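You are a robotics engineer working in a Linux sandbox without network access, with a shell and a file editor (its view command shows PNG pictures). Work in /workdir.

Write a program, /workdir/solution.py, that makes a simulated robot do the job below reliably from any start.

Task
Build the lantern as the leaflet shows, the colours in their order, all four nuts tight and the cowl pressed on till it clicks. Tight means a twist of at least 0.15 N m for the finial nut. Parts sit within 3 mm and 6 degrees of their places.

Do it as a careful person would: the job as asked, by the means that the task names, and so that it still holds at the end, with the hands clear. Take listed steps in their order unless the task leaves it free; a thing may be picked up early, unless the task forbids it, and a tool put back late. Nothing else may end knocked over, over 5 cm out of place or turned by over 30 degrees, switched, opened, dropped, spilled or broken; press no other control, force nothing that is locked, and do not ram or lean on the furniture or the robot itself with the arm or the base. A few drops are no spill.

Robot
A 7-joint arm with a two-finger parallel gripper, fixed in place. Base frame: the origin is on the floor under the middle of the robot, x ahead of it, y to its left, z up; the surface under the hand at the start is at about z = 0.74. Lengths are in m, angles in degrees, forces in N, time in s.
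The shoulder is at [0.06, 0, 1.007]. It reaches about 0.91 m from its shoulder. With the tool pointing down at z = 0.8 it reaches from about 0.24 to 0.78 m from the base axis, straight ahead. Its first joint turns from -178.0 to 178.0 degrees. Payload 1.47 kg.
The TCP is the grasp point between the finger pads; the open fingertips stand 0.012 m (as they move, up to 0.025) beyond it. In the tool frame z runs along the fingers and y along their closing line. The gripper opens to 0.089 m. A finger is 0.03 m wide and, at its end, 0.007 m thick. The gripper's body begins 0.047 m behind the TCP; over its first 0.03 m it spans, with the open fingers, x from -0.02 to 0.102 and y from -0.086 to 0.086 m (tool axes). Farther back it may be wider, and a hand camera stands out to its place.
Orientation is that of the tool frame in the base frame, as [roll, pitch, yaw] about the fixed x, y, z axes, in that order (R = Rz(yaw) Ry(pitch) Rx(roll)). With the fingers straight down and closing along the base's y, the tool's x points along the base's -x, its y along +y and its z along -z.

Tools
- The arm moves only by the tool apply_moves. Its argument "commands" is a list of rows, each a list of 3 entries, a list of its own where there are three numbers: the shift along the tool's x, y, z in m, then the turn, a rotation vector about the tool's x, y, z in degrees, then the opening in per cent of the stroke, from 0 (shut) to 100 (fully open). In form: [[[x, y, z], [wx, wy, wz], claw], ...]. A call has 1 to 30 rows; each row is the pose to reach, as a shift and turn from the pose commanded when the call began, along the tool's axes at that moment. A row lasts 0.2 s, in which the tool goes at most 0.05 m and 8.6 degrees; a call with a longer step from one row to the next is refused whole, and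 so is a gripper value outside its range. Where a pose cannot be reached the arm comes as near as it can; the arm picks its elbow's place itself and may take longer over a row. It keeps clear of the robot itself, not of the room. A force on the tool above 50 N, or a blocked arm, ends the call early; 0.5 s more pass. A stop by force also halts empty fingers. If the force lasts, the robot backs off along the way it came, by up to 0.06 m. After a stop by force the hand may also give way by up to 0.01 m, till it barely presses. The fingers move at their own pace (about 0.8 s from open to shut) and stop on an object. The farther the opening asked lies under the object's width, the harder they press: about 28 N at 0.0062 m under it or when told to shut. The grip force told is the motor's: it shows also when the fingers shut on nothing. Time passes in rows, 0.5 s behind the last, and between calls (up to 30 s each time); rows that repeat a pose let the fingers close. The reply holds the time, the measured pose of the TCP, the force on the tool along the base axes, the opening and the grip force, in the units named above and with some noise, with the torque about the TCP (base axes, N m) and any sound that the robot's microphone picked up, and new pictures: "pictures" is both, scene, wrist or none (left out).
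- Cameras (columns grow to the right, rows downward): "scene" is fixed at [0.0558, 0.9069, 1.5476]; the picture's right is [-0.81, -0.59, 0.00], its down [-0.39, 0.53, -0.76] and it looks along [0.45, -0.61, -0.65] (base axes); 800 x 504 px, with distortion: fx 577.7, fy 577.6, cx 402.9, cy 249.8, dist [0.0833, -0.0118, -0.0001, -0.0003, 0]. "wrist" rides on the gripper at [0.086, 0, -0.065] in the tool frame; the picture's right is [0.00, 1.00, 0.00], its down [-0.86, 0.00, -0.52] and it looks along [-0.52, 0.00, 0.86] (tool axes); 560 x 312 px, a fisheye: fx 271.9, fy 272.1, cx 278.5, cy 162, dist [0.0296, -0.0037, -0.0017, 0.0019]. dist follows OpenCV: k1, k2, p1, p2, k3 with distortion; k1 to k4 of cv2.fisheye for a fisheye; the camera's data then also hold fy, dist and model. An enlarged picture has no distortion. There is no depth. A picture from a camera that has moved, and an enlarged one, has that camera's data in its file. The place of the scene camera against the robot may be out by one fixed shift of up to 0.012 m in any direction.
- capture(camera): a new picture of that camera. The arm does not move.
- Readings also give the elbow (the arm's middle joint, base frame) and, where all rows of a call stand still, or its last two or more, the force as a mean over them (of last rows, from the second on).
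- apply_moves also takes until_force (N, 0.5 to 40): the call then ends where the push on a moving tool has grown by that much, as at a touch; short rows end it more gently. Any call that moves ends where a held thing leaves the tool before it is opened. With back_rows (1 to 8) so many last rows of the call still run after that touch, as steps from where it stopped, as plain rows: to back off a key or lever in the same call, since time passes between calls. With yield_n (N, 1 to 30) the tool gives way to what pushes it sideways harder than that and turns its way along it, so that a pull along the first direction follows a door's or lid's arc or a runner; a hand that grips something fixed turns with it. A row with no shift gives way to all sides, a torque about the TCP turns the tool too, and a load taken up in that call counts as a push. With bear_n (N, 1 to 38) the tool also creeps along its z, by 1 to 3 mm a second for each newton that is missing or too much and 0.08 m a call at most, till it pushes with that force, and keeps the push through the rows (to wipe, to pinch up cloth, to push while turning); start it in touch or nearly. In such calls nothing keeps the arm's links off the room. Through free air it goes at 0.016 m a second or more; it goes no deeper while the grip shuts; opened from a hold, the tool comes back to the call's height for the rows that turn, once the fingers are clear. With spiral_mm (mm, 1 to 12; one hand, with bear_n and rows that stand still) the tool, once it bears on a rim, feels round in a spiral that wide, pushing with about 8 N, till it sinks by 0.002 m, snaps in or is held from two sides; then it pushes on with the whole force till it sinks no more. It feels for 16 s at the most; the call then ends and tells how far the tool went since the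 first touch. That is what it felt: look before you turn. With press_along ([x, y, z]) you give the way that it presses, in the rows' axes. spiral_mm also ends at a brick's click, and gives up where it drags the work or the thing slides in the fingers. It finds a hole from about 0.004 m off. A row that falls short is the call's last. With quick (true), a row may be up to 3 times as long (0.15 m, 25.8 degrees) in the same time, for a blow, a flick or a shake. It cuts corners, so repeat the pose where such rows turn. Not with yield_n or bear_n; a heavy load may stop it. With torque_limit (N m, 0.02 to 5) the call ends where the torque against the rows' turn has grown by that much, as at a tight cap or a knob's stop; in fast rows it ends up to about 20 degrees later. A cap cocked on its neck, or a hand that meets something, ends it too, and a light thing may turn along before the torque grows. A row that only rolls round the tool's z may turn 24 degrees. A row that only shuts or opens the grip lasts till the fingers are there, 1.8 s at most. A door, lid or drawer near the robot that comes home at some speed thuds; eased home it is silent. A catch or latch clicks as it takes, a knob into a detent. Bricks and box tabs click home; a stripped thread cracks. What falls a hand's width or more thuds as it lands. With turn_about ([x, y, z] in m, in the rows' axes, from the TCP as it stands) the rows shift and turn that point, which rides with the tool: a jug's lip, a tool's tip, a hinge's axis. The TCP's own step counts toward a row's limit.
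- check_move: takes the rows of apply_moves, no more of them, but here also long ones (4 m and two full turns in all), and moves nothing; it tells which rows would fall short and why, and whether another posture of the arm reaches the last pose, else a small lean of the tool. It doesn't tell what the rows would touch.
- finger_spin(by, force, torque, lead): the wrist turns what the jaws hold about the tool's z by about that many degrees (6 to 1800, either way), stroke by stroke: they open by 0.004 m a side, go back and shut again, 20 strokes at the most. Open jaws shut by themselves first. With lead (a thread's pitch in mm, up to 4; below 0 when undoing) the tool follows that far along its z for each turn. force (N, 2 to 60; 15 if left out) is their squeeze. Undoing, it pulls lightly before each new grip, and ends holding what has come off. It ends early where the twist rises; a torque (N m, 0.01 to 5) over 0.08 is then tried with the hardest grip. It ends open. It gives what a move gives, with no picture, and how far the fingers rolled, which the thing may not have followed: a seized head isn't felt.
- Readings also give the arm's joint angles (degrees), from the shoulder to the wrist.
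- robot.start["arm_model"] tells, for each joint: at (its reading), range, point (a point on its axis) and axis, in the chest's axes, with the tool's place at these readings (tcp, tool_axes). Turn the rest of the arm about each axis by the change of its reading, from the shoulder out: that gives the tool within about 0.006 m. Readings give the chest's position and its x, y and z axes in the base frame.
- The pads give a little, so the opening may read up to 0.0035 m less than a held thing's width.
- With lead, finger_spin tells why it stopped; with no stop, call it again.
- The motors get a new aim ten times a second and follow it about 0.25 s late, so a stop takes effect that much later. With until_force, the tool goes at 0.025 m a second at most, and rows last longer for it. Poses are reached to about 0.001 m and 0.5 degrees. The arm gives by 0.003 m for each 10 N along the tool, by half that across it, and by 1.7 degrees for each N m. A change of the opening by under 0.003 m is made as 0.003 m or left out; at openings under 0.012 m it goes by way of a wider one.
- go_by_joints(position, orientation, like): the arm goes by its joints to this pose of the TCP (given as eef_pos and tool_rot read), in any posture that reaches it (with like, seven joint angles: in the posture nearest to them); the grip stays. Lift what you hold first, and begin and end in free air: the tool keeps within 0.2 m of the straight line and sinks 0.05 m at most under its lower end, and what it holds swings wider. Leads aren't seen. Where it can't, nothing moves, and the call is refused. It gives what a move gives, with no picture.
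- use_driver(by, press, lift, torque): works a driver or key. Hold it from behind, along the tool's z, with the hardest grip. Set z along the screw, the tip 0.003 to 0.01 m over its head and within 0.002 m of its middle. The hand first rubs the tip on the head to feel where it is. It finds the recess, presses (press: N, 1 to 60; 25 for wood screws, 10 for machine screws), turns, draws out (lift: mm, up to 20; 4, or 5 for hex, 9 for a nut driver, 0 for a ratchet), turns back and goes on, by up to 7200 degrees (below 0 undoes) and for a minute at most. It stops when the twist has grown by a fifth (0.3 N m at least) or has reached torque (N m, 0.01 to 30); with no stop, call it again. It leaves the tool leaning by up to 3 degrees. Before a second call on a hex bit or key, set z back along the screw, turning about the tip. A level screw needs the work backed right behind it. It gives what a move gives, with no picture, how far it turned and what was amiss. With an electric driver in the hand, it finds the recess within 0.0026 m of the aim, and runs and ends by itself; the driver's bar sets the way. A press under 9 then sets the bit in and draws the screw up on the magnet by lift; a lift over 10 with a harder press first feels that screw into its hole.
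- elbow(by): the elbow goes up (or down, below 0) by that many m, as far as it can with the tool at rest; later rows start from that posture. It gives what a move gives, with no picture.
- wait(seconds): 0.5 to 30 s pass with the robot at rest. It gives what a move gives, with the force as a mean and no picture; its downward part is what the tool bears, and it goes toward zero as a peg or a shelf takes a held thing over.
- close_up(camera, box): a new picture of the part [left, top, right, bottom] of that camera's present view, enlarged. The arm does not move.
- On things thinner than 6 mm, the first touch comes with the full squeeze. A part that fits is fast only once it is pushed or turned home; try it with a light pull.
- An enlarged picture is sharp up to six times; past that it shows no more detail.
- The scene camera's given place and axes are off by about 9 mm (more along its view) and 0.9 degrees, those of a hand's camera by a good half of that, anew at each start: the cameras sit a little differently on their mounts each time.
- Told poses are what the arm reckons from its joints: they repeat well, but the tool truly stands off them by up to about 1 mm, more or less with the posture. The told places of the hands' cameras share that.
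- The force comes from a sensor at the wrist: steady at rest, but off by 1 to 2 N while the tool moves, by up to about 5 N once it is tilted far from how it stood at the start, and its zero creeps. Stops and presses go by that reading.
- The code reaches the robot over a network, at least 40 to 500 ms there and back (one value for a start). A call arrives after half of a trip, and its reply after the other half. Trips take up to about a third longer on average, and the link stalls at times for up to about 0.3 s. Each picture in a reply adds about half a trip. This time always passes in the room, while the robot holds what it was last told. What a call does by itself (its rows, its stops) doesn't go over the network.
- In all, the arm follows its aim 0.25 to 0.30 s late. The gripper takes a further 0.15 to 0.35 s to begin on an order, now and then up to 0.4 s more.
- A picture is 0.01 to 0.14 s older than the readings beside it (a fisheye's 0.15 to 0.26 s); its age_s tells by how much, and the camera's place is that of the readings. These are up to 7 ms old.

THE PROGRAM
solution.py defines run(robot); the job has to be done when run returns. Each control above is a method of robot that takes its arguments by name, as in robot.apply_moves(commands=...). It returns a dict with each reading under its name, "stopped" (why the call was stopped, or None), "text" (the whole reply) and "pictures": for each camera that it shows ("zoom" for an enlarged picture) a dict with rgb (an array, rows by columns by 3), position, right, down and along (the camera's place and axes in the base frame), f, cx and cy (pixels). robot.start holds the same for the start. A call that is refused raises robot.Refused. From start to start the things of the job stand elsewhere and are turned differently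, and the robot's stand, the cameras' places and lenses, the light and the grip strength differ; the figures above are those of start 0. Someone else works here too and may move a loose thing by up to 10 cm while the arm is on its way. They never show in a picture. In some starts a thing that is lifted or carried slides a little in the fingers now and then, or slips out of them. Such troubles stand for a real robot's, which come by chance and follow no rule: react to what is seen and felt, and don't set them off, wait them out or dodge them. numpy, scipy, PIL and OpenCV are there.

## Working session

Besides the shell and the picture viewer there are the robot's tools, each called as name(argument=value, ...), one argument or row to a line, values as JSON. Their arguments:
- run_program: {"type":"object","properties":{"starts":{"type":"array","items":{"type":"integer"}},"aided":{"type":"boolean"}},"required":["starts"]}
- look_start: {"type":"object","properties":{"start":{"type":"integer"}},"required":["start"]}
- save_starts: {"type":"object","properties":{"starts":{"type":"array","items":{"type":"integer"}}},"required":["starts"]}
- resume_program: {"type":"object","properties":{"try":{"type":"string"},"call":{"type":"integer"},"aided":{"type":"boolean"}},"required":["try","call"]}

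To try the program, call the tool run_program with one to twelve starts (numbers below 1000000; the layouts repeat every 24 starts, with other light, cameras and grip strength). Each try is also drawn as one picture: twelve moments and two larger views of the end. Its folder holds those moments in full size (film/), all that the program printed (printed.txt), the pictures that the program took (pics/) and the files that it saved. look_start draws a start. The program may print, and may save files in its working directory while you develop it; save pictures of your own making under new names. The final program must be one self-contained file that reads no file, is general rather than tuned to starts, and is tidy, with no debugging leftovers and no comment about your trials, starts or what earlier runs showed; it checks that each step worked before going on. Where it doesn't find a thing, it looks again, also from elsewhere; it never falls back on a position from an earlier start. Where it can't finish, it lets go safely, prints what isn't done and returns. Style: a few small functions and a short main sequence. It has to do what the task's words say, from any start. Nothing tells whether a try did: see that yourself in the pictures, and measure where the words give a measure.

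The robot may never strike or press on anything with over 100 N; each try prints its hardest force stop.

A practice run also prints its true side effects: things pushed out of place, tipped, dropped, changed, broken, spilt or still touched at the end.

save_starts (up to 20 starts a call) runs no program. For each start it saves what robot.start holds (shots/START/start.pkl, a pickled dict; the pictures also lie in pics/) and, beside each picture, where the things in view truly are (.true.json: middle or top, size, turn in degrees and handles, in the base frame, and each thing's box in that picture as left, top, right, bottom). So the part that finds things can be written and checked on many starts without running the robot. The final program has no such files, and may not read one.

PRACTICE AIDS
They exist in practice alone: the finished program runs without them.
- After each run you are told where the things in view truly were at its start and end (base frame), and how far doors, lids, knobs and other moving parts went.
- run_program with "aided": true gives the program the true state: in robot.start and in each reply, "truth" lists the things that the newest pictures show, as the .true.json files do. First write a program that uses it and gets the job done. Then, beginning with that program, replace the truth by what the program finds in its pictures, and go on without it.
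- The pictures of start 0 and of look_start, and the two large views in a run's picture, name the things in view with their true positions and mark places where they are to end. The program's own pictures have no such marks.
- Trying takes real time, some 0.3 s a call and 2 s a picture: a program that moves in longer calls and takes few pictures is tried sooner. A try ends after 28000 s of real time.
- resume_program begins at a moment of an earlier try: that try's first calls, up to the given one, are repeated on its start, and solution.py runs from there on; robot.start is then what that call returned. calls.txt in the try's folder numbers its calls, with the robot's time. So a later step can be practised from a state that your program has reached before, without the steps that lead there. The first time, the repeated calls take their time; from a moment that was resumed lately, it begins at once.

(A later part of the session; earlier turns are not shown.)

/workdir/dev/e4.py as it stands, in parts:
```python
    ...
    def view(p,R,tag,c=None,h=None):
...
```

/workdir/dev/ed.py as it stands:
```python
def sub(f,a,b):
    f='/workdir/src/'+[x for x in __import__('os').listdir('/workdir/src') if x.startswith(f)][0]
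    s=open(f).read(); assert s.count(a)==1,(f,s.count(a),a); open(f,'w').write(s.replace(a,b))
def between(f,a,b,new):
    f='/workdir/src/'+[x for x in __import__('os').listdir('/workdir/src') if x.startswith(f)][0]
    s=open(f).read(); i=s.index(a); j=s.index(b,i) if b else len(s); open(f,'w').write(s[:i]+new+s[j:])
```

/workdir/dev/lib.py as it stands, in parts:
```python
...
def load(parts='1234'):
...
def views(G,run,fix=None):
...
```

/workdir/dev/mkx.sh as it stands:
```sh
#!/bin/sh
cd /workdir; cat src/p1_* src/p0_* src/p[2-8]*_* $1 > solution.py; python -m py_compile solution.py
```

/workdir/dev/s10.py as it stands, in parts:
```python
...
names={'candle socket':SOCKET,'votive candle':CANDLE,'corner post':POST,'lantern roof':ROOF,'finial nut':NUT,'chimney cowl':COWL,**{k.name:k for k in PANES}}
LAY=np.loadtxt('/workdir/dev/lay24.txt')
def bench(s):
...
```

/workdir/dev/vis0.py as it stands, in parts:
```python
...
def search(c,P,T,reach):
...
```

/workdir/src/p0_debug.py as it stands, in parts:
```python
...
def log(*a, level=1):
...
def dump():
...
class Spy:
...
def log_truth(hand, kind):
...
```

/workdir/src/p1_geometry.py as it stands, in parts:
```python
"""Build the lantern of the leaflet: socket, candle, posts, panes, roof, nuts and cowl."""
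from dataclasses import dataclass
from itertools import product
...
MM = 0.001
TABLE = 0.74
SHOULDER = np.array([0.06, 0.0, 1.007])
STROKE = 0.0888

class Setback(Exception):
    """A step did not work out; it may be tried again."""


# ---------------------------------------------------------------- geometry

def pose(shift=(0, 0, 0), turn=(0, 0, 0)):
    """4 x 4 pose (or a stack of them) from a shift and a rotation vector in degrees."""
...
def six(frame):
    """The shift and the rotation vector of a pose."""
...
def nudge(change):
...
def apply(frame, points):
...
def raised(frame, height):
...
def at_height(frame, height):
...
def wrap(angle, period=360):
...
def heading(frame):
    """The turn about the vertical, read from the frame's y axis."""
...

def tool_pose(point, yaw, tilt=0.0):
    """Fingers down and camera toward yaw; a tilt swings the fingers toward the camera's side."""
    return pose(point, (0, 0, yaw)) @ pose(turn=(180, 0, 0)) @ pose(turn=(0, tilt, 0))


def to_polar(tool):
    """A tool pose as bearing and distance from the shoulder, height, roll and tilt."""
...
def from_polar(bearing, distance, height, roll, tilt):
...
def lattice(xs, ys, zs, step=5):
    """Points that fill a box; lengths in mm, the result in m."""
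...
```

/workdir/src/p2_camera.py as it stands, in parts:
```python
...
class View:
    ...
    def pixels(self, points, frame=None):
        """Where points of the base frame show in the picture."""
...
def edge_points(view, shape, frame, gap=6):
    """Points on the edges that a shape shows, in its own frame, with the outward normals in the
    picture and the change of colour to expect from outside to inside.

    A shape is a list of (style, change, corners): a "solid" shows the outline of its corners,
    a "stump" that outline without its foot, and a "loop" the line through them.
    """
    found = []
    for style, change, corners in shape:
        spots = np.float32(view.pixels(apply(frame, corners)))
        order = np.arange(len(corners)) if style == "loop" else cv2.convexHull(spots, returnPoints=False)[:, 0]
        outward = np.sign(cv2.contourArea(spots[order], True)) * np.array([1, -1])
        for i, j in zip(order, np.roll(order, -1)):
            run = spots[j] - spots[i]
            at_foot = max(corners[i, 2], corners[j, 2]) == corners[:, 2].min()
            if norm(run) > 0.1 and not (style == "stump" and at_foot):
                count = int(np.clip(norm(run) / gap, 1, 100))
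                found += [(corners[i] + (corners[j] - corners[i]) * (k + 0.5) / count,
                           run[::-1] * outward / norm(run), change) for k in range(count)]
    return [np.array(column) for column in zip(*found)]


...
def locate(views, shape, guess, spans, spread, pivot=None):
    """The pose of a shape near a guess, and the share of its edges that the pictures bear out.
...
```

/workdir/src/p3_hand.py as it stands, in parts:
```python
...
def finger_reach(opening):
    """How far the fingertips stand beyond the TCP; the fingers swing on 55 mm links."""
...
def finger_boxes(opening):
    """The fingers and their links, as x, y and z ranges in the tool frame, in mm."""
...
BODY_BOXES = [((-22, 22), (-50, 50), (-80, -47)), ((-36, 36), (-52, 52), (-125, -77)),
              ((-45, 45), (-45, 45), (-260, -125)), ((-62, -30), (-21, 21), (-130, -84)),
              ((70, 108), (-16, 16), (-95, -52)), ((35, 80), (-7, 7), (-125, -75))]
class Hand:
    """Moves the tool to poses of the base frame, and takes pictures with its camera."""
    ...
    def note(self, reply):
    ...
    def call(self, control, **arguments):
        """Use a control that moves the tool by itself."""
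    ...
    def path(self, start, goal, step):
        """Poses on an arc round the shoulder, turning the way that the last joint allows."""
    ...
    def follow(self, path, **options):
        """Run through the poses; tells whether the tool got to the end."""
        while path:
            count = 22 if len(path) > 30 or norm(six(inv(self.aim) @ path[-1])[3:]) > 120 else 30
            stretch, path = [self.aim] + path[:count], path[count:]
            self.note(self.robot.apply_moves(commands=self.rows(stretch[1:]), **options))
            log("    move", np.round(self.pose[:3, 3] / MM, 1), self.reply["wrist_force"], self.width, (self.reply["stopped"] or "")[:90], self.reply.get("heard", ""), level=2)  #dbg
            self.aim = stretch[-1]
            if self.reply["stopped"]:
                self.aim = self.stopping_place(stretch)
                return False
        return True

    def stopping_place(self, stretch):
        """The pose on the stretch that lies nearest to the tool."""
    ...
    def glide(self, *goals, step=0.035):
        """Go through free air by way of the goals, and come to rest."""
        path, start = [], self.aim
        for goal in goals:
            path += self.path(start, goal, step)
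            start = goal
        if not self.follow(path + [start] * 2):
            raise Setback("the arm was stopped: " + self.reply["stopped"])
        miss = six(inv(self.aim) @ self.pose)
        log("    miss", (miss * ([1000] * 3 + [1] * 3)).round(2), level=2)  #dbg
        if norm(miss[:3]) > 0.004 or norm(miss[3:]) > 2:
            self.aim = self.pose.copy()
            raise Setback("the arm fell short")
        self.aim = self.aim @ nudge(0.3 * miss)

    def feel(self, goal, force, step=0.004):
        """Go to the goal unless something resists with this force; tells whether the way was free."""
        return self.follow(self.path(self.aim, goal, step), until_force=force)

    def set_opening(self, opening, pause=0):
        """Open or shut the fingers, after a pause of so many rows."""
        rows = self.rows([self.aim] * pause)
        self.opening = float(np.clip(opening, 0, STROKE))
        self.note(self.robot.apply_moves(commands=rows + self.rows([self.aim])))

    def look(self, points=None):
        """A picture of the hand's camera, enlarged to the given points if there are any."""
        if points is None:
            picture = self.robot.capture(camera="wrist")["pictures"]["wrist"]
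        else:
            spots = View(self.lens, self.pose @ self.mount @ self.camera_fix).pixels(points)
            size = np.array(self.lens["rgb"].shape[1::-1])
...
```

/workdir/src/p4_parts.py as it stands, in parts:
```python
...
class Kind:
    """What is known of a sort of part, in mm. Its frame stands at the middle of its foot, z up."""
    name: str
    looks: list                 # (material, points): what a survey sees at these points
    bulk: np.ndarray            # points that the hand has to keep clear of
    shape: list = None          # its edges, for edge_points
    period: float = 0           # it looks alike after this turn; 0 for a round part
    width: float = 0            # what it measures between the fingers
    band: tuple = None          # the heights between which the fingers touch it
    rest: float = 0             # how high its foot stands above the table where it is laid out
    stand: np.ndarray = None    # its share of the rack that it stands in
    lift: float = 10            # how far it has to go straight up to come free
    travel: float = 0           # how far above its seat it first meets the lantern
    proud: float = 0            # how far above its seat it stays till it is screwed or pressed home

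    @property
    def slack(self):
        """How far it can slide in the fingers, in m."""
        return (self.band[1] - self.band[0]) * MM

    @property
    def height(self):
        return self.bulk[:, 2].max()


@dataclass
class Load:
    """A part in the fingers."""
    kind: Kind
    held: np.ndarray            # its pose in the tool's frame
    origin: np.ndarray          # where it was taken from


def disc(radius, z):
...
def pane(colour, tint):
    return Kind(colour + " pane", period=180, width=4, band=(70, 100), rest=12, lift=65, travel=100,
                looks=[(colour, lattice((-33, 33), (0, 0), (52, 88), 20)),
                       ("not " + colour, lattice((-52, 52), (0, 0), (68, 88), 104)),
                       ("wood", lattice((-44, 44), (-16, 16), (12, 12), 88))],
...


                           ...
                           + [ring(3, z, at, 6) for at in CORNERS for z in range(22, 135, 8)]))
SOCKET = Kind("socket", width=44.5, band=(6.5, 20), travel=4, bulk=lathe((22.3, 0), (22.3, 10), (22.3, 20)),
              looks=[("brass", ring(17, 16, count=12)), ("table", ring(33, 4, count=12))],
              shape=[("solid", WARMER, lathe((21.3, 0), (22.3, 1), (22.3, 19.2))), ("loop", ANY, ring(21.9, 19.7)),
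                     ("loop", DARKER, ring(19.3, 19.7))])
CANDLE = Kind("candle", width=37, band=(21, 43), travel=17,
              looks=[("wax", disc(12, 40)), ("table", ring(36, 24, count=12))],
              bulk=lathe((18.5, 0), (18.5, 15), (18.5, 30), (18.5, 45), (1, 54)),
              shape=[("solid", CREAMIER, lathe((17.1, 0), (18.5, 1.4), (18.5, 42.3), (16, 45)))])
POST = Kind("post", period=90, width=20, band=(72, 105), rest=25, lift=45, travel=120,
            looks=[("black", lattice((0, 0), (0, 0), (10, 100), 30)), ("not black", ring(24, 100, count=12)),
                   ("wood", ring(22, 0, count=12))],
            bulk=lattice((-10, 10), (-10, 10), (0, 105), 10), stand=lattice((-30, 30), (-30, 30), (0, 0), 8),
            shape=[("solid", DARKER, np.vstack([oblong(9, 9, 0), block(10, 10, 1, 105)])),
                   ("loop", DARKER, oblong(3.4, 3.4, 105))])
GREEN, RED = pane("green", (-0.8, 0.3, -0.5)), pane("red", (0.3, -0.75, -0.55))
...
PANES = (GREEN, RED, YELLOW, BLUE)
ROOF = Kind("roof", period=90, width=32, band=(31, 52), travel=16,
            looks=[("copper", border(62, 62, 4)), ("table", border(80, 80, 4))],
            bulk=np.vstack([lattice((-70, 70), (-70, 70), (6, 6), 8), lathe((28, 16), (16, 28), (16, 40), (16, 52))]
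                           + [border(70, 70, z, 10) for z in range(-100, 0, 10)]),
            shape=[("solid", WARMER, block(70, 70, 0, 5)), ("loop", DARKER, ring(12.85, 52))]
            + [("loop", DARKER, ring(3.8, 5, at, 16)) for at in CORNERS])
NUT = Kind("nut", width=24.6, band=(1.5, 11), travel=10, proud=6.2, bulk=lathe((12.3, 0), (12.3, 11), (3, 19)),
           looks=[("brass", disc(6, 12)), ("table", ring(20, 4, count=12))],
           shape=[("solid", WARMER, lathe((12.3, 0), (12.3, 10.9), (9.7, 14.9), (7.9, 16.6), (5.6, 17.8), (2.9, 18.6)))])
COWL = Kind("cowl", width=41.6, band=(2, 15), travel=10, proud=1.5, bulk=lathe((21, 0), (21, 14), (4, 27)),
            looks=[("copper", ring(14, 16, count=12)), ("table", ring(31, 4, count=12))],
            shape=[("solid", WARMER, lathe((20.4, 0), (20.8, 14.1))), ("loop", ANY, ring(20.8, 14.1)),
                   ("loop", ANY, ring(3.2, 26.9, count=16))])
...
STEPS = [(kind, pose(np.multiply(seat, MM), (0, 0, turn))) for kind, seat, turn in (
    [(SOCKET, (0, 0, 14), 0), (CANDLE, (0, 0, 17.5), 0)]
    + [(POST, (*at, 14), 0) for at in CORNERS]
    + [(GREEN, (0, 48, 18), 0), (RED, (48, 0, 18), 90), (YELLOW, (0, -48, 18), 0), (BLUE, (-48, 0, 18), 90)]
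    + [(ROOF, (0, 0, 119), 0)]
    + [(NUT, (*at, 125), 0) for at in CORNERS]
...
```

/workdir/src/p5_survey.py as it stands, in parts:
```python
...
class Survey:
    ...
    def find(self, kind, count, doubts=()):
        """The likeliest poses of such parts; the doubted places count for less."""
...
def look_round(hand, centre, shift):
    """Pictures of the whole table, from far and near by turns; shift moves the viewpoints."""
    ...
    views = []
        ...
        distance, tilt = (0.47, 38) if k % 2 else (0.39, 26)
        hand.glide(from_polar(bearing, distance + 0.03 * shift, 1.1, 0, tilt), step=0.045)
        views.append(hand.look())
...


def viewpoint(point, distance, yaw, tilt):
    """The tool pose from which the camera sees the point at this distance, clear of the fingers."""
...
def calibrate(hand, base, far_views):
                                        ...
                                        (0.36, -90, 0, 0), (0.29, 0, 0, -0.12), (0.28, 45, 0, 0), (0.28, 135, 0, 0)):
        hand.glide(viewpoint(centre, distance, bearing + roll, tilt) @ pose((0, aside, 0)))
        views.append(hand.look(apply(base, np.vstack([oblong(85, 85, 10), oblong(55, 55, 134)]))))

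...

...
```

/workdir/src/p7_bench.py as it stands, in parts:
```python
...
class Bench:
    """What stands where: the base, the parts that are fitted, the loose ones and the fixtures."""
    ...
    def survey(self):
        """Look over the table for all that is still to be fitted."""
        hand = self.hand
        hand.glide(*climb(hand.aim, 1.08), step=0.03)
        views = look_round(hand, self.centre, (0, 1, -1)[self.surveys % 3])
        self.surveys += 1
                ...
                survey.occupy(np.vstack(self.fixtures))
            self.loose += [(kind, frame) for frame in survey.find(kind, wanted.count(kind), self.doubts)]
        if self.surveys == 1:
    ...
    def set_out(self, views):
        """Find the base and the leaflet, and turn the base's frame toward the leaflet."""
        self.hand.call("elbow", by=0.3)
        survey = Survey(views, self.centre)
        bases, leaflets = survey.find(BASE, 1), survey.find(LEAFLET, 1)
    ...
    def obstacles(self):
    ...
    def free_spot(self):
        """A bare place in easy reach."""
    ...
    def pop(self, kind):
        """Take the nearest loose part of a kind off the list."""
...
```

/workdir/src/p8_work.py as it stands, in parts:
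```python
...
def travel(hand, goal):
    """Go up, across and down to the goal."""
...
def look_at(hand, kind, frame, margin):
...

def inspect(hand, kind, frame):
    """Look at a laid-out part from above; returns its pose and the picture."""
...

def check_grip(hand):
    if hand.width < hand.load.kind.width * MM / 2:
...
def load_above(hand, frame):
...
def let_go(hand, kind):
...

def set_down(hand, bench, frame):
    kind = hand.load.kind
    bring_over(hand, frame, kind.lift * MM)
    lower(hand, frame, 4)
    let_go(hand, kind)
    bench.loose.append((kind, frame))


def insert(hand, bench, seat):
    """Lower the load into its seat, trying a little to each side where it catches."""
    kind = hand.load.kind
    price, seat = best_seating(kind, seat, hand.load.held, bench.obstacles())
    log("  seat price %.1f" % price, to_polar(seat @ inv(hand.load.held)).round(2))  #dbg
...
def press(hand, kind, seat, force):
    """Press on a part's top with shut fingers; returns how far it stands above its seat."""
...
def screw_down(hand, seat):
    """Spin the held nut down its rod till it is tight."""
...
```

```bash
cd /workdir && python - <<'E'
import glob,re
for f in sorted(glob.glob('runs/0[12]*/log2.txt')):
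    L=open(f).read().splitlines(); cur=''
    for i,l in enumerate(L):
        if re.match(r'^[A-Z ]+$',l): cur=l
        if l.startswith('SETBACK') and ('left the tool' in l or 'slipped' in l):
            j=max(k for k in range(i) if 'closed' in L[k]); 
            tr=[x for x in L[i:i+80] if 'TRUTH' in x][:1]
            print(f[5:16],cur,'calls since close',sum('move' in x for x in L[j:i]),re.search(r'row \d+',l).group(0) if 'row' in l else '',l[-60:],[re.findall(r'\], (\d+)\)',t) for t in tr])
E
grep -B3 "held change" runs/02[4-7]*/log1.txt | grep -B3 -E "held change \[[^]]* -(1[0-9]|2[0-9])\.[0-9] " | cut -c1-170 | grep -v "^--" | grep -E "hold|change"
```

```text
013_start9/ POST calls since close 1 row 5 he tool; the commanded pose is now the measured one 0.0 None []
024_start9/ POST calls since close 1 row 6 e measured one 0.0 None t 130 [614.   1. 908.] [ 0. -0. 46.] [['0', '0', '0', '0']]
026_start10 COWL calls since close 2 row 5 red one 0.0177 None t 1577 [502. -69. 875.] [ -0.  -0. 109.] [['0']]
026_start14 NUT calls since close 3 row 12 easured one 0.0 thud t 753 [535.  22. 956.] [ 31.  84. 190.] [['0', '0', '0', '0']]
026_start33 NUT calls since close 3 row 22 d one 0.0 thud t 509 [ 483. -284.  962.] [  59. -386.  191.] [['0', '180', '0', '0']]
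026_start33 NUT calls since close 2 row 5 red one 0.0 None t 1200 [ 727. -144.  880.] [ -3.   0. 113.] [['0', '90', '0', '0']]
027_start20 POST calls since close 2 row 5 ured one 0.0 None t 198 [ 620. -110. 1027.] [  2.   6. 165.] [['0', '90', '0', '0']]
027_start25 ROOF calls since close 2 row 9 easured one 0.0 None t 525 [495. 697. 991.] [ -3. -14. 190.] [['0']]
027_start27 POST calls since close 1 row 5 e measured one 0.0 None t 136 [627. -11. 907.] [-1.  0. 45.] [['0', '0', '0', '0']]
027_start27 POST calls since close 1 row 5 easured one 0.0 None t 222 [ 615. -130.  907.] [-0.  1. 45.] [['0', '0', '0', '0']]
027_start27 ROOF calls since close 2 row 4 e measured one 0.0 None t 524 [590. 581. 887.] [-1. -2. 87.] [['0']]
027_start27 NUT calls since close 2 row 6 easured one 0.0 None t 602 [384. -57. 903.] [ -1.   0. 136.] [['0', '0', '0', '0']]
runs/024_start2/log1.txt-  hold #21 [56] [551.7 200.5 773.1] sup 0.18 t 118 err [  1.3  -0.6 -25.9] tilt 0
runs/024_start2/log1.txt:    held change [  1.    0.6 -26.2   0.3  -0.5  -0. ] 0.0368
runs/024_start4/log1.txt-  hold #21 [57] [600.   99.8 783.1] sup 0.02 t 107 err [  0.1  -0.3 -15.9] tilt 0
runs/024_start4/log1.txt:    held change [  0.   -0.3 -16.3  -0.1  -0.   -0. ] 0.0368
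runs/024_start5/log1.txt-  hold #29 [76] [551.5 300.4 774. ] sup 0.25 t 153 err [  0.4   0.2 -26. ] tilt 1
runs/024_start5/log1.txt:    held change [  0.7   0.6 -26.2   0.3  -0.2   0. ] 0.0365
runs/024_start9/log1.txt-  hold #21 [57] [550.9 150.9 772.5] sup 0.17 t 105 err [  1.6   0.8 -27.5] tilt 0
runs/024_start9/log1.txt:    held change [  1.4   0.3 -27.5   0.1  -0.6  -0. ] 0.037
runs/024_start9/log1.txt-  hold #60 [229] [597.8 197.4 876.8] sup 0.06 t 524 err [ -0.2  -0.7 -11.7] tilt 0
runs/024_start9/log1.txt:    held change [  0.1  -0.1 -11.9  -0.   -0.    0. ] 0.0244
```

```bash
cd /workdir && cp -r src /tmp/src_027 && cat > /tmp/e.py <<'E'
import sys; sys.path.insert(0,'/workdir/dev')
from ed import *
# geometry
sub('p1','''def tool_pose(point''','''def lean(frame):
    """How far the frame's z axis leans from the vertical."""
    return np.degrees(np.arccos(np.clip(frame[2, 2], -1, 1)))


def tool_pose(point''')
# hand
sub('p3','''            if self.reply["stopped"]:
                self.aim = self.stopping_place(stretch)
                return False
''','''            if "out of reach" in self.reply["text"]:
                log("  NOTE", self.reply["text"][self.reply["text"].index("out of reach"):][:200].replace("\\n", "|"), self.reply["joint angles"])  #dbg
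                self.aim = self.pose.copy()
                raise OutOfReach("the arm does not get there")
            if self.reply["stopped"]:
                self.aim = self.stopping_place(stretch)
                return False
''')
sub('p3','''        if norm(miss[:3]) > 0.004 or norm(miss[3:]) > 2:
            self.aim = self.pose.copy()
            raise Setback("the arm fell short")
        self.aim = self.aim @ nudge(0.3 * miss)
''','''        if norm(miss[:3]) > 0.004 or norm(miss[3:]) > 2:
            self.aim = self.pose.copy()
            raise OutOfReach("the arm fell short")
        self.aim = self.aim @ nudge(0.3 * miss)

    def head_for(self, *goals):
        """Glide as far toward the goals as the arm gets."""
        with suppress(OutOfReach):
            self.glide(*goals, step=0.045)

    def straighten(self):
        """Where the elbow has strayed or the wrist has flipped, go back to the plain posture."""
        _, _, elbow, _, wrist, _, _ = self.reply["joint angles"]
        if max(abs(elbow), abs(wrist)) > 30:
            log("  NOTE straighten", self.reply["joint angles"], self.reply["t"], level=2)  #dbg
            self.head_for(*climb(self.aim, HIGH))
            bearing = float(np.clip(to_polar(self.aim)[0], -90, 90))
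            with suppress(self.robot.Refused):
                self.call("go_by_joints", position=list(from_polar(bearing, 0.45, HIGH, 0, 0)[:3, 3]),
                          orientation=[180, 0, bearing], like=[bearing, -15, 0, 115, 0, 80, 0])
''')
sub('p1','from dataclasses','from contextlib import suppress\nfrom dataclasses')
sub('p1','''    """A step did not work out; it may be tried again."""
''','''    """A step did not work out; it may be tried again."""


class OutOfReach(Setback):
    """The arm did not get to a pose."""
''')
sub('p1','TABLE = 0.74\n','TABLE = 0.74\nHIGH = TABLE + 0.36\n')
sub('p5','''        hand.glide(from_polar(bearing, distance + 0.03 * shift, 1.1, 0, tilt), step=0.045)''','''        hand.head_for(from_polar(bearing, distance + 0.03 * shift, HIGH, 0, tilt))''')
sub('p5','''        hand.glide(viewpoint(centre''','''        hand.head_for(viewpoint(centre''')
sub('p7','''        hand.glide(*climb(hand.aim, 1.08), step=0.03)
''','''        hand.head_for(*climb(hand.aim, HIGH))
        hand.straighten()
''')
sub('p7','''        self.hand.call("elbow", by=0.3)
''','')
sub('p2','''    a "stump" that outline without its foot, and a "loop" the line through them.
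    """
    found = []
    for style, change, corners in shape:
        spots = np.float32(view.pixels(apply(frame, corners)))
        order = np.arange(len(corners)) if style == "loop" else cv2.convexHull(spots, returnPoints=False)[:, 0]
''','''    a "stump" that outline without its foot; "top" and "under" are loops on a face that looks that way.
    """
    found, camera = [], (inv(frame) @ view.frame)[:3, 3]
    for style, change, corners in shape:
        facing = {"top": 1, "under": -1}.get(style)
        if facing and facing * (camera[2] - corners[0, 2]) < 0.2 * norm(camera - corners[0]):
            continue
        spots = np.float32(view.pixels(apply(frame, corners)))
        order = np.arange(len(corners)) if facing else cv2.convexHull(spots, returnPoints=False)[:, 0]
''')
import re
f='/workdir/src/p4_parts.py'; s=open(f).read().replace('("loop"','("top"'); open(f,'w').write(s)
sub('p4','''    proud: float = 0            # how far above its seat it stays till it is screwed or pressed home
''','''    proud: float = 0            # how far above its seat it stays till it is screwed or pressed home
    leans: tuple = (0,)         # the angles from upright at which it can come to rest
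''')
sub('p4','''        return self.bulk[:, 2].max()
''','''        return self.bulk[:, 2].max()

    @property
    def outline(self):
        return np.vstack([corners for _, _, corners in self.shape])

    def resting(self, angle):
        """Its pose on a table at the origin, with its top leaning toward x by the angle."""
        frame = pose(turn=(0, angle, 0)) @ pose((0, 0, -self.height / 2))
        return raised(frame, -apply(frame, self.outline)[:, 2].min())
''')
sub('p4','SOCKET = Kind("socket", width=44.5,','SOCKET = Kind("socket", leans=(0, 90, 180), width=44.5,')
sub('p4','CANDLE = Kind("candle", width=37,','CANDLE = Kind("candle", leans=(0, 90), width=37,')
sub('p4','POST = Kind("post", period=90,','POST = Kind("post", leans=(0, 90), period=90,')
sub('p4','NUT = Kind("nut", width','NUT = Kind("nut", leans=(0, 90, 180), width')
sub('p4','COWL = Kind("cowl", width','COWL = Kind("cowl", leans=(0, 90, 180), width')
E
python /tmp/e.py
cat > src/p6_plan.py <<'E'
# ---------------------------------------------------------------- choosing how to hold things

TILTS = (-31, 66)           # how far the tool may tilt near the table
HOPELESS = 100              # the price of what cannot be done


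def wrist(tool):
    """Where the arm's wrist joint stands for a pose of the tool."""
    flange = tool[:3, 3] - 0.247 * tool[:3, 2]
    inward = SHOULDER - flange
    inward -= (inward @ tool[:3, 2]) * tool[:3, 2]
    return flange + 0.076 * inward / norm(inward)


def overreach(tool):
    """By how much the pose lies beyond the arm's comfortable reach; below zero within it."""
    return norm(wrist(tool) - SHOULDER) - 0.622


def strain(tool):
    """A price for stretching the arm beyond its comfortable reach."""
    return (max(overreach(tool), 0) / 0.004) ** 2 + HOPELESS * (overreach(tool) > 0.02)


def within_reach(tool):
    """The pose, drawn in toward the shoulder as far as need be."""
    place = to_polar(tool)
    while overreach(from_polar(*place)) > 0 and place[1] > 0.3:
        place[1] -= 2 * MM
    return from_polar(*place)


def climb(tool, height):
    """The way up from a pose to a height: straight, as long as the arm reaches."""
    levels = np.linspace(tool[2, 3], max(height, tool[2, 3]), 5)[1:]
    return [within_reach(at_height(tool, level)) for level in levels]


def above_table(tool, width, table):
    """The pose, raised as far as the hand needs to grip at this width without touching the table."""
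    corners = np.vstack([lattice(*box, step=999) for box in finger_boxes(width) + BODY_BOXES])
    return raised(tool, max(0, table + 1.5 * MM - apply(tool, corners)[:, 2].min()))


def clearance(tool, opening, obstacles):
    """The least distance from the hand and the wrist to the obstacles' points."""
    joint = wrist(tool)
    room = min(norm(obstacles - joint, axis=1).min(), joint[2] - TABLE) - 0.06
    points = apply(inv(tool), obstacles[norm(obstacles - tool[:3, 3], axis=1) < 0.3])[:, None] / MM
    boxes = np.array(finger_boxes(opening) + BODY_BOXES)
    outside = np.maximum(boxes[..., 0] - points, points - boxes[..., 1])
    return (MM * (norm(np.maximum(outside, 0), axis=-1) + np.minimum(outside.max(axis=-1), 0))).min(initial=room)


def awkwardness(tool, rise, opening, obstacles):
    """A price for a pose from which the tool has to rise straight: high if it is out of reach or
    cramped, a little if it is rolled or tilted, and more if the tilt stretches the wrist out."""
    _, _, _, roll, tilt = to_polar(tool)
    price = (roll / 100) ** 2 + 10 * (abs(roll) > 150) + abs(tilt) / 10
    price += (max(0, tilt * np.cos(np.radians(roll)) - 25) / 10) ** 2
    price += max(strain(tool), strain(raised(tool, rise)))
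    price += HOPELESS * (abs(roll) > 168 or not TILTS[0] < tilt < TILTS[1])
    if price < HOPELESS:
        room = clearance(tool, opening, obstacles)
        price += (max(0, 0.014 - room) / 0.003) ** 2 + HOPELESS * (room < 0)
    return price


def grasp(kind, frame, yaw, tilt):
    """The tool pose at which the pads lie on the part's band, or on its waist if it has fallen over."""
    low, high = np.multiply(kind.band, MM)
    tip = finger_reach(kind.width * MM)
    if lean(frame) > 20:
        tool = tool_pose(apply(frame, np.array([[0, 0, high / 2]]))[0], yaw, tilt) @ pose((0, 0, 0.009 - tip))
        return above_table(tool, kind.width * MM, apply(frame, kind.outline)[:, 2].min())
    tool = tool_pose(frame[:3, 3], yaw, tilt) @ pose((0.3 * tilt * MM, 0, (high - low) / 2 - tip))
    corners = apply(tool, np.array([[-0.015, 0, tip], [0.015, 0, tip]]))
    return raised(tool, frame[2, 3] + low - corners[:, 2].min())


def likenesses(frame, period):
    """The poses in which a part of this period looks the same as in the given one."""
    return [frame @ pose(turn=(0, 0, turn)) for turn in np.arange(0, 360, period or 15)]


def cheapest(options):
    return min(options, key=lambda option: option[0])


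def best_seating(kind, seat, held, obstacles):
    """The price and the pose of the seat's likeness that the hand can best put the held part in."""
    rise, opening = kind.travel * MM + kind.slack, (kind.width + 10) * MM
    return cheapest([(awkwardness(frame @ inv(held), rise, opening, obstacles), frame)
                     for frame in likenesses(seat, kind.period)])


def best_parking(load, spot, obstacles):
    """The price and the pose in which the load is best put on a bare spot: as upright as can be."""
    kind, options = load.kind, []
    for angle, place in product(kind.leans, likenesses(spot, 0)):
        if angle < lean(load.origin) + 20:
            frame = place @ kind.resting(angle)
            tool = above_table(frame @ inv(load.held), kind.width * MM, spot[2, 3])
            options.append((angle / 3 + awkwardness(tool, 0.05, (kind.width + 12) * MM, obstacles), frame))
    return cheapest(options)


def sequel(kind, frame, seat, tool, obstacles):
    """A price for what has to follow a grasp: righting the part, taking it anew, or seating it."""
    tilt = to_polar(tool)[4]
    if lean(frame) > 20:
        righting = 90 * np.sign(-tool[:3, 1] @ frame[:3, 1])
        return 30 * (not TILTS[0] < tilt + righting < TILTS[1])
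    if kind.period:
        return best_seating(kind, seat, inv(tool) @ frame, obstacles)[0]
    return 8 * (abs(tilt) > 2)


def best_grasp(kind, frame, seat, obstacles):
    """The price, yaw and tilt of the best way to take a part, and its pose as that grasp sees it."""
    if abs(frame[2, 2]) > 0.9:
        ways = [(heading(like), frame if kind is ROOF else like)
                for like in likenesses(frame, 0 if kind is ROOF else kind.period)]
    else:
        ways = [(heading(frame), frame), (heading(frame) + 180, frame)]
    options = []
    for tilt in sorted(range(-30, 61, 5), key=abs):
        for yaw, like in ways:
            tool = grasp(kind, like, yaw, tilt)
            price = awkwardness(tool, kind.lift * MM, (kind.width + 14) * MM, obstacles)
            if price < HOPELESS:
                price += sequel(kind, like, seat, tool, obstacles)
            options.append((price, yaw, tilt, like))
        if cheapest(options)[0] < abs(tilt) / 10 + 0.5:
            break
    return cheapest(options)


E
cd dev; time python s10.py
```

```text
0: post d0.71 p4 r-2 t10 | post d0.71 p4 r3 t10 | post d0.72 p4 r8 t10 | post d0.73 p3 r12 t10 | roof d0.75 p3 r-1 t15 | cowl d0.38 p11 r136 t-15
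1: red  d0.68 p2 r43 t5 | roof d0.83 p11 r10 t40 | nut d0.64 p9 r-21 t-10 | cowl d0.39 p9 r-54 t10
2: roof d0.85 p17 r4 t50
3: roof d0.79 p5 r15 t25
4: post d0.69 p2 r-49 t5 | post d0.73 p4 r45 t20 | roof d0.73 p2 r-18 t10
5: red  d0.73 p7 r58 t20 | blue d0.68 p2 r56 t5 | roof d0.81 p6 r-13 t30 | nut d0.46 p12 r129 t-20
6: nut d0.33 p12 r-143 t-20 | nut d0.37 p10 r-20 t5
7: cand d0.72 p9 r1 t10 | roof d0.78 p4 r-2 t20 | nut d0.73 p9 r-3 t10
8: red  d0.69 p3 r68 t5 | roof d0.78 p4 r-12 t20 | nut d0.41 p10 r-43 t15 | nut d0.72 p9 r3 t5 | cowl d0.46 p11 r106 t-15
9: roof d0.73 p2 r-16 t10 | nut d0.38 p12 r134 t-20 | nut d0.63 p9 r-2 t-10
10: red  d0.70 p3 r59 t10 | roof d0.76 p4 r15 t20 | nut d0.53 p12 r-108 t-20 | nut d0.75 p10 r5 t15
11: red  d0.70 p3 r57 t10 | roof d0.79 p5 r19 t25 | nut d0.63 p11 r-45 t-20
12: post d0.67 p3 r-80 t10 | post d0.69 p2 r-75 t5 | post d0.71 p4 r19 t10 | post d0.73 p3 r24 t15 | red  d0.75 p14 r58 t30 | blue d0.71 p3 r56 t10 | roof d0.81 p7 r6 t30 | nut d0.56 p10 r-18 t15
13: roof d0.81 p7 r-7 t30 | nut d0.46 p11 r-96 t-20
14: roof d0.78 p5 r-6 t25
15: red  d0.77 p58 r65 t45!!! | blue d0.72 p6 r63 t20 | roof d0.79 p5 r21 t25 | nut d0.65 p9 r11 t-10 | nut d0.74 p10 r-6 t15
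16: red  d0.71 p3 r53 t10 | nut d0.77 p10 r7 t20
17: roof d0.83 p11 r4 t40 | nut d0.66 p12 r-22 t-10
18: gree d0.69 p1 r42 t5 | red  d0.76 p13 r47 t30 | blue d0.73 p4 r45 t15 | roof d0.80 p5 r-5 t25 | nut d0.63 p10 r-21 t-15
19: roof d0.76 p4 r-20 t20 | nut d0.59 p10 r-14 t-15
20: sock d0.77 p10 r-6 t20 | red  d0.70 p5 r68 t10 | roof d0.78 p5 r-6 t20
21: sock d0.72 p9 r5 t5 | post d0.70 p3 r-46 t10 | post d0.74 p5 r-43 t20 | post d0.79 p8 r-40 t35 | nut d0.49 p10 r-36 t-20 | nut d0.81 p11 r-5 t30
22: post d0.70 p3 r1 t5 | post d0.71 p4 r6 t10 | post d0.72 p4 r11 t10 | post d0.73 p3 r16 t15 | red  d0.71 p3 r52 t10 | roof d0.83 p10 r15 t40 | nut d0.49 p10 r-70 t-15
23: red  d0.71 p7 r68 t20 | nut d0.39 p12 r138 t-15 | nut d0.50 p10 r-92 t-10
real	1m28.063s
user	2m11.292s
sys	0m30.423s
```

```bash
cd /workdir/dev && grep -rh -i "rack\|block" ../shots/*/pics/*.true.json -A12 | tr -d ' \n' | grep -o '"name":"[^"]*","centre":[^s]*size":[^y]*' | sort | uniq | head -5; python - <<'E'
import pickle,glob
seen=set()
for f in glob.glob('/workdir/runs/027_start19/views.pkl'):
    pass
from s10 import *
b=bench(15)
for kind,seat in STEPS:
    f=b.pop(kind); seat=b.base@seat
    if kind is RED:
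        O=b.obstacles()
        for tilt in range(20,61,5):
            for like in likenesses(f,180):
                t=grasp(kind,like,heading(like),tilt)
                if abs(to_polar(t)[3])<90:
                    sp,sf=best_seating(kind,seat,inv(t)@like,O); st=sf@inv(inv(t)@like)
                    print(tilt,'over %.3f %.3f'%(overreach(t),overreach(raised(t,0.065))),'clear %.4f'%clearance(t,0.018,O),'seat %.1f clear %.4f roll %.0f'%(sp,clearance(st,0.014,O),to_polar(st)[3]))
        break
    b.fitted.append((kind,seat))
E
```

```text
20 over 0.041 0.051 clear 0.0105 seat 2.6 clear 0.0131 roll 69
25 over 0.034 0.043 clear 0.0094 seat 3.9 clear 0.0111 roll 69
30 over 0.028 0.035 clear 0.0083 seat 5.4 clear 0.0099 roll 69
35 over 0.022 0.029 clear 0.0074 seat 6.5 clear 0.0093 roll 69
40 over 0.017 0.022 clear 0.0069 seat 14.5 clear 0.0045 roll 69
45 over 0.013 0.017 clear 0.0051 seat 26.4 clear 0.0001 roll 69
50 over 0.010 0.012 clear 0.0030 seat 140.1 clear -0.0037 roll 69
55 over 0.007 0.008 clear -0.0007 seat 155.5 clear -0.0071 roll 69
60 over 0.006 0.005 clear -0.0049 seat 159.7 clear -0.0079 roll 70
```

View /workdir/runs/031_start15/pics/000_scene.png

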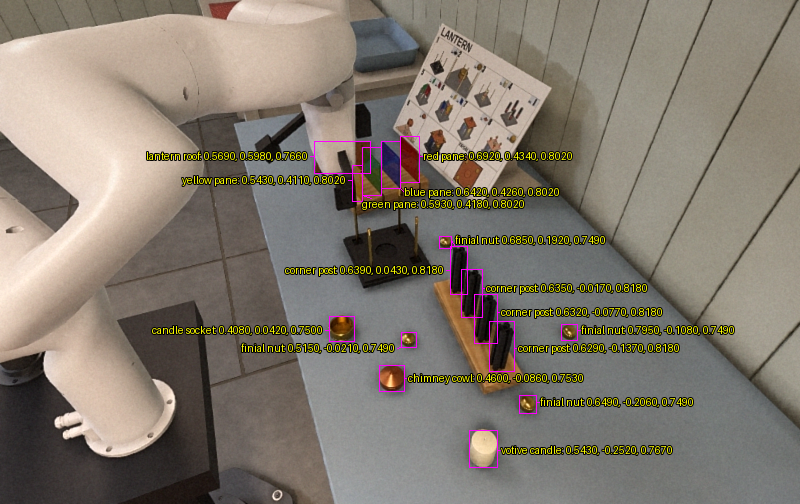

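```bash
cd /workdir && cat > /tmp/e.py <<'E'
import sys; sys.path.insert(0,'/workdir/dev')
from ed import *
sub('p6','overreach(tool) > 0.02)','overreach(tool) > 0.023)')
sub('p4','rest=12, lift=65','rest=12, lift=45')
sub('p4','''    def resting(self''','''    def spot(self, frame, height):
        """The level pose under the middle of the part, at this height."""
        x, y, _ = apply(frame, np.array([[0, 0, self.height / 2]]))[0]
        return pose((x, y, height), (0, 0, heading(frame)))

    def resting(self''')
between('p8','def inspect(','def check_grip','''def inspect(hand, bench, kind, frame):
    """Look at a loose part from above; returns its pose, which may be on its side, and the picture."""
    spot = kind.spot(frame, bench.top)
    bearing, distance = to_polar(spot)[:2]
    yaw, tilt = bearing, np.clip((distance - 0.35) * 150, 0, 30)
    if kind in PANES:
        yaw, tilt = bearing + wrap(heading(frame) + 90 - bearing, 180), 45 * (distance > 0.6)
    top = apply(frame, np.array([[0, 0, kind.band[0] * MM]]))[0] if lean(frame) < 20 else spot[:3, 3]
    with suppress(OutOfReach):
        travel(hand, within_reach(viewpoint(top, max(0.22, 1.05 - top[2]), yaw, tilt)))
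    view, fits = look_at(hand, kind, frame, 20), []
    for guess in [frame] if kind.period else [spot @ kind.resting(angle) for angle in kind.leans]:
        turn = 45 if kind is POST else 10 if kind.period else 180 * (abs(guess[2, 2]) < 0.9)
        seen, support = locate([view], kind.shape, guess, (12, 12, 0, 0, 0, turn), (9, 9, 1, 0, 0, turn), spot)
        note(hand, "inspect%d" % lean(guess), view, kind, seen, support)  #dbg
        fits.append((support - 0.15 * (lean(guess) > 20), at_height(seen, guess[2, 3])))
    support, seen = max(fits, key=lambda fit: fit[0])
    if support < 0.25:
        bench.doubts.append(spot[:3, 3])
        raise Setback(f"the {kind.name} is not where it was seen")
    return seen, view


def take(hand, bench, kind, frame, seat):
    """Grip a loose part and lift it free."""
    hand.straighten()
    frame, first_view = inspect(hand, bench, kind, frame)
    price, yaw, tilt, frame = best_grasp(kind, frame, seat, bench.obstacles())
    log("  grasp price %.1f roll %.0f tilt %.0f" % (price, wrap(yaw - to_polar(frame)[0]), tilt))  #dbg
    if price >= HOPELESS:
        raise Setback(f"the hand cannot get at the {kind.name}")
    yaw -= heading(frame)
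    hand.opening = (kind.width + 14) * MM
    travel(hand, grasp(kind, frame, heading(frame) + yaw, tilt) @ pose((0, 0, -0.025 - kind.slack)))
    view, spot = look_at(hand, kind, frame, 10), kind.spot(frame, bench.top)
    spread = (2, 2, 0.7, 0, 0, 2 * (kind.period > 0 or abs(frame[2, 2]) < 0.9))
    seen, support = locate([view], kind.shape, frame, (0,) * 6, spread, spot)
    note(hand, "near", view, kind, seen, support)  #dbg
    if support < 0.25:
        raise Setback(f"the {kind.name} has been moved")
    frame = at_height(locate([first_view, view], kind.shape, frame, (0,) * 6, spread, spot)[0], frame[2, 3])
    if not hand.feel(grasp(kind, frame, heading(frame) + yaw, tilt), 5):
        raise Setback(f"the fingers met something at the {kind.name}")
    hand.set_opening(0, pause=2)
    log("  closed", hand.width, hand.reply["finger_force"], hand.reply["wrist_force"], level=2)  #dbg
    if abs(hand.width / MM - kind.width + 0.5) > 2:
        raise Setback(f"the {kind.name} was not gripped")
    hand.load = Load(kind, squared(inv(hand.pose) @ frame) if kind is not ROOF else centred(inv(hand.pose) @ frame), frame)
    hand.glide(raised(hand.aim, kind.lift * MM), step=0.012)


def centred(held):
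    return pose((0, -held[1, 3], 0)) @ held


def squared(held):
    """The pose of a gripped part, which the pads have centred and laid flat against themselves."""
    square = Rotation.align_vectors([[0, np.sign(held[1, 1]), 0]], [held[:3, 1]])[0].as_matrix()
    result = centred(held)
    result[:3, :3] = square @ held[:3, :3]
    return result


''')
between('p8','def set_down(','def insert(','''def set_down(hand, bench, frame):
    """Put the load down, but keep the hand off the table."""
    kind = hand.load.kind
    tool = above_table(raised(frame, -0.005) @ inv(hand.load.held), kind.width * MM, bench.top)
    travel(hand, raised(tool, kind.lift * MM + kind.slack + 0.008))
    check_grip(hand)
    hand.feel(tool, 4)
    log("  set down", (six(inv(frame) @ hand.pose @ hand.load.held) * ([1000] * 3 + [1] * 3)).round(1), hand.reply["wrist_force"], hand.reply["joint angles"])  #dbg
    let_go(hand, kind)


''')
sub('p7','''            self.loose += [(kind, frame) for frame in survey.find(kind, wanted.count(kind), self.doubts)]''','''            self.loose += [(kind, raised(frame, self.top - TABLE))
                           for frame in survey.find(kind, wanted.count(kind), self.doubts)]''')
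E
python /tmp/e.py
cat > src/p9_main.py <<'E'
# ---------------------------------------------------------------- the job

def fetch(hand, bench, kind, seat):
    """Take a loose part in a grip that can seat it; on the way it may be righted and taken anew."""
    frame = bench.pop(kind)
    for _ in range(5):
        take(hand, bench, kind, frame, seat)
        load, obstacles = hand.load, bench.obstacles()
        askew = lean(load.origin) > 20 or kind is NUT and abs(to_polar(hand.pose)[4]) > 2
        if kind in PANES or not askew and best_seating(kind, seat, load.held, obstacles)[0] < 60:
            return
        price, frame = best_parking(load, bench.free_spot(), obstacles)
        log("  park %.1f lean %.0f" % (price, lean(frame)), to_polar(frame @ inv(load.held)).round(2))  #dbg
        set_down(hand, bench, frame if price < HOPELESS else load.origin)
    raise Setback(f"the {kind.name} could not be taken in a fitting grip")


def fit(hand, bench, kind, seat):
    """Take a loose part and put it home."""
    fetch(hand, bench, kind, seat)
    seat = insert(hand, bench, seat)
    doubtful = load_above(hand, seat) > 0.002
    if kind is NUT:
        screw_down(hand, seat)
    let_go(hand, kind)
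    if doubtful or kind.proud:
        if abs(press(hand, kind, seat, 32 if kind is COWL else 10)) > 0.0025:
            raise Setback(f"the {kind.name} is not home")
    bench.fitted.append((kind, seat))


def recover(hand, bench):
    """After a setback: put back what is held, and open the fingers."""
    load = hand.load
    if load and hand.width > load.kind.width * MM / 2:
        hand.head_for(*climb(hand.aim, TABLE + 0.25))
        hand.straighten()
        set_down(hand, bench, load.origin)
    hand.load = None
    hand.set_opening(max(hand.opening, hand.width + 0.012))


def run(robot):
    robot = Spy(robot)  #dbg
    try:
        hand = Hand(robot)
        bench = Bench(hand)
        for kind, seat in STEPS:
            log(kind.name.upper())  #dbg
            for attempt in range(5):
                try:
                    if attempt or bench.base is None:
                        recover(hand, bench)
                        bench.survey()
                        if attempt: log_truth(hand, kind)  #dbg
                    fit(hand, bench, kind, bench.base @ seat)
                    break
                except Setback as trouble:
                    log("SETBACK", trouble, hand.width, hand.reply.get("heard"), "t %.0f" % hand.reply["t"], (hand.pose[:3, 3] * 1000).round(), hand.load and ((hand.pose @ hand.load.held - hand.load.origin)[:3, 3] * 1000).round())  #dbg
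            else:
                log("GAVE UP")
                break
        hand.head_for(*climb(hand.aim, HIGH))
        hand.look(); log_truth(hand, None)  #dbg
    except Exception:
        log(traceback.format_exc())
    dump()
E
cat > dev/e15.py <<'E'

def run(robot):
    """Lay every sort of part on its side, and let some fall from the air."""
    robot = Spy(robot)
    try:
        hand = Hand(robot); bench = Bench(hand); bench.survey()
        for kind, how in [(NUT,"side"),(NUT,"flip"),(COWL,"flip"),(SOCKET,"flip"),(CANDLE,"side"),(POST,"side")]:
            log(kind.name.upper(), how)
            try:
                frame = bench.pop(kind)
                hand.straighten()
                frame, v = inspect(hand, bench, kind, frame)
                O = bench.obstacles()
                _, like = cheapest([(awkwardness(grasp(kind, l, heading(l), -25), 0.05, (kind.width+14)*MM, O), l) for l in likenesses(frame, kind.period)])
                tool = grasp(kind, like, heading(like), -25)
                hand.opening = (kind.width + 14) * MM
                travel(hand, tool @ pose((0,0,-0.04))); hand.feel(tool, 5); hand.set_opening(0, pause=2)
                hand.load = Load(kind, squared(inv(hand.pose) @ like), like)
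                hand.glide(raised(hand.aim, kind.lift*MM), step=0.012)
                spot = bench.free_spot()
                def price(f): return awkwardness(above_table(f @ inv(hand.load.held), kind.width*MM, bench.top), 0.05, (kind.width+12)*MM, O)
                p, f = cheapest([(price(l @ kind.resting(-90)), l @ kind.resting(-90)) for l in likenesses(spot, 0)])
                log("  park", p, to_polar(f @ inv(hand.load.held)))
                set_down(hand, bench, f)
                f = kind.spot(f, bench.top) @ pose(turn=(0,0,180)) @ kind.resting(90)
                seen, v = inspect(hand, bench, kind, f); log_truth(hand, kind)
                if how == "flip":
                    if lean(seen) > 20 and lean(seen) < 160: f = seen
                    tool = grasp(kind, f, heading(f) + 180, -25)
                    p = awkwardness(tool, 0.05, (kind.width+14)*MM, O); log("  price", p)
                    hand.opening = (kind.width + 14) * MM
                    travel(hand, tool @ pose((0,0,-0.04))); look_at(hand, kind, f, 10); hand.feel(tool, 5); hand.set_opening(0, pause=2); log("  closed", hand.width)
                    hand.load = Load(kind, squared(inv(hand.pose) @ f), f)
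                    hand.glide(raised(hand.aim, kind.lift*MM), step=0.012)
                    p, f = cheapest([(price(l @ kind.resting(180)), l @ kind.resting(180)) for l in likenesses(spot, 0)])
                    log("  park", p, to_polar(f @ inv(hand.load.held)))
                    set_down(hand, bench, f)
                    seen, v = inspect(hand, bench, kind, f); log_truth(hand, kind)
                bench.loose.append((replace(kind), f))
            except Setback as t:
                log("SETBACK", t); hand.load=None; hand.set_opening(hand.width+0.012)
        look_round(hand, bench.centre, 1); log_truth(hand, None)
    except Exception:
        log(traceback.format_exc())
    dump()
from dataclasses import replace
E
dev/mkx.sh dev/e15.py
```

```text
(no output)
```

run_program(
  starts=[3],
  aided=true,
)

```text
start 3: the program ran to its end; ended at 332 s after 145 calls; force stops 0; side effects: none; picture: runs/032_start3/film.png
truly, at the start (base frame, m): candle socket middle [0.677, 0.093, 0.75], turned -19.0 degrees; votive candle middle [0.444, -0.318, 0.767], turned 32.0 degrees; corner post middle [0.627, -0.01, 0.818], turned -96.0 degrees; blue pane middle [0.437, 0.35, 0.802], turned -73.0 degrees; corner post middle [0.621, -0.07, 0.818], turned -96.0 degrees; yellow pane middle [0.342, 0.321, 0.802], turned -73.0 degrees; corner post middle [0.616, -0.129, 0.818], turned -96.0 degrees; red pane middle [0.485, 0.365, 0.802], turned -73.0 degrees; corner post middle [0.61, -0.189, 0.818], turned -96.0 degrees; green pane middle [0.389, 0.335, 0.802], turned -73.0 degrees; lantern roof middle [0.589, 0.582, 0.766], turned 153.0 degrees; finial nut middle [0.328, 0.062, 0.749], turned -107.0 degrees; finial nut middle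 [0.47, -0.008, 0.749], turned 160.0 degrees; finial nut middle [0.487, -0.2, 0.749], turned 70.0 degrees; finial nut middle [0.385, -0.057, 0.749], turned 159.0 degrees; chimney cowl middle [0.431, -0.157, 0.753], turned -93.0 degrees
truly, at the end (base frame, m): candle socket middle [0.616, 0.358, 0.75], turned 144.0 degrees; votive candle middle [0.469, -0.325, 0.758], turned 165.0 degrees; corner post middle [0.624, 0.327, 0.775], turned -75.0 degrees; blue pane middle [0.437, 0.35, 0.802], turned -73.0 degrees; corner post middle [0.629, -0.078, 0.818], turned -98.0 degrees; yellow pane middle [0.342, 0.321, 0.802], turned -73.0 degrees; corner post middle [0.621, -0.137, 0.818], turned -98.0 degrees; red pane middle [0.485, 0.365, 0.802], turned -73.0 degrees; corner post middle [0.612, -0.196, 0.818], turned -99.0 degrees; green pane middle [0.389, 0.335, 0.802], turned -73.0 degrees; lantern roof middle [0.589, 0.582, 0.766], turned 153.0 degrees; finial nut middle [0.33, 0.517, 0.749], turned -74.0 degrees; finial nut middle [0.47, -0.008, 0.749], turned 160.0 degrees; finial nut middle [0.487, -0.2, 0.749], turned 70.0 degrees; finial nut middle [0.369, -0.421, 0.749], turned 1.0 degrees; chimney cowl middle [0.63, 0.301, 0.753], turned -7.0 degrees
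```

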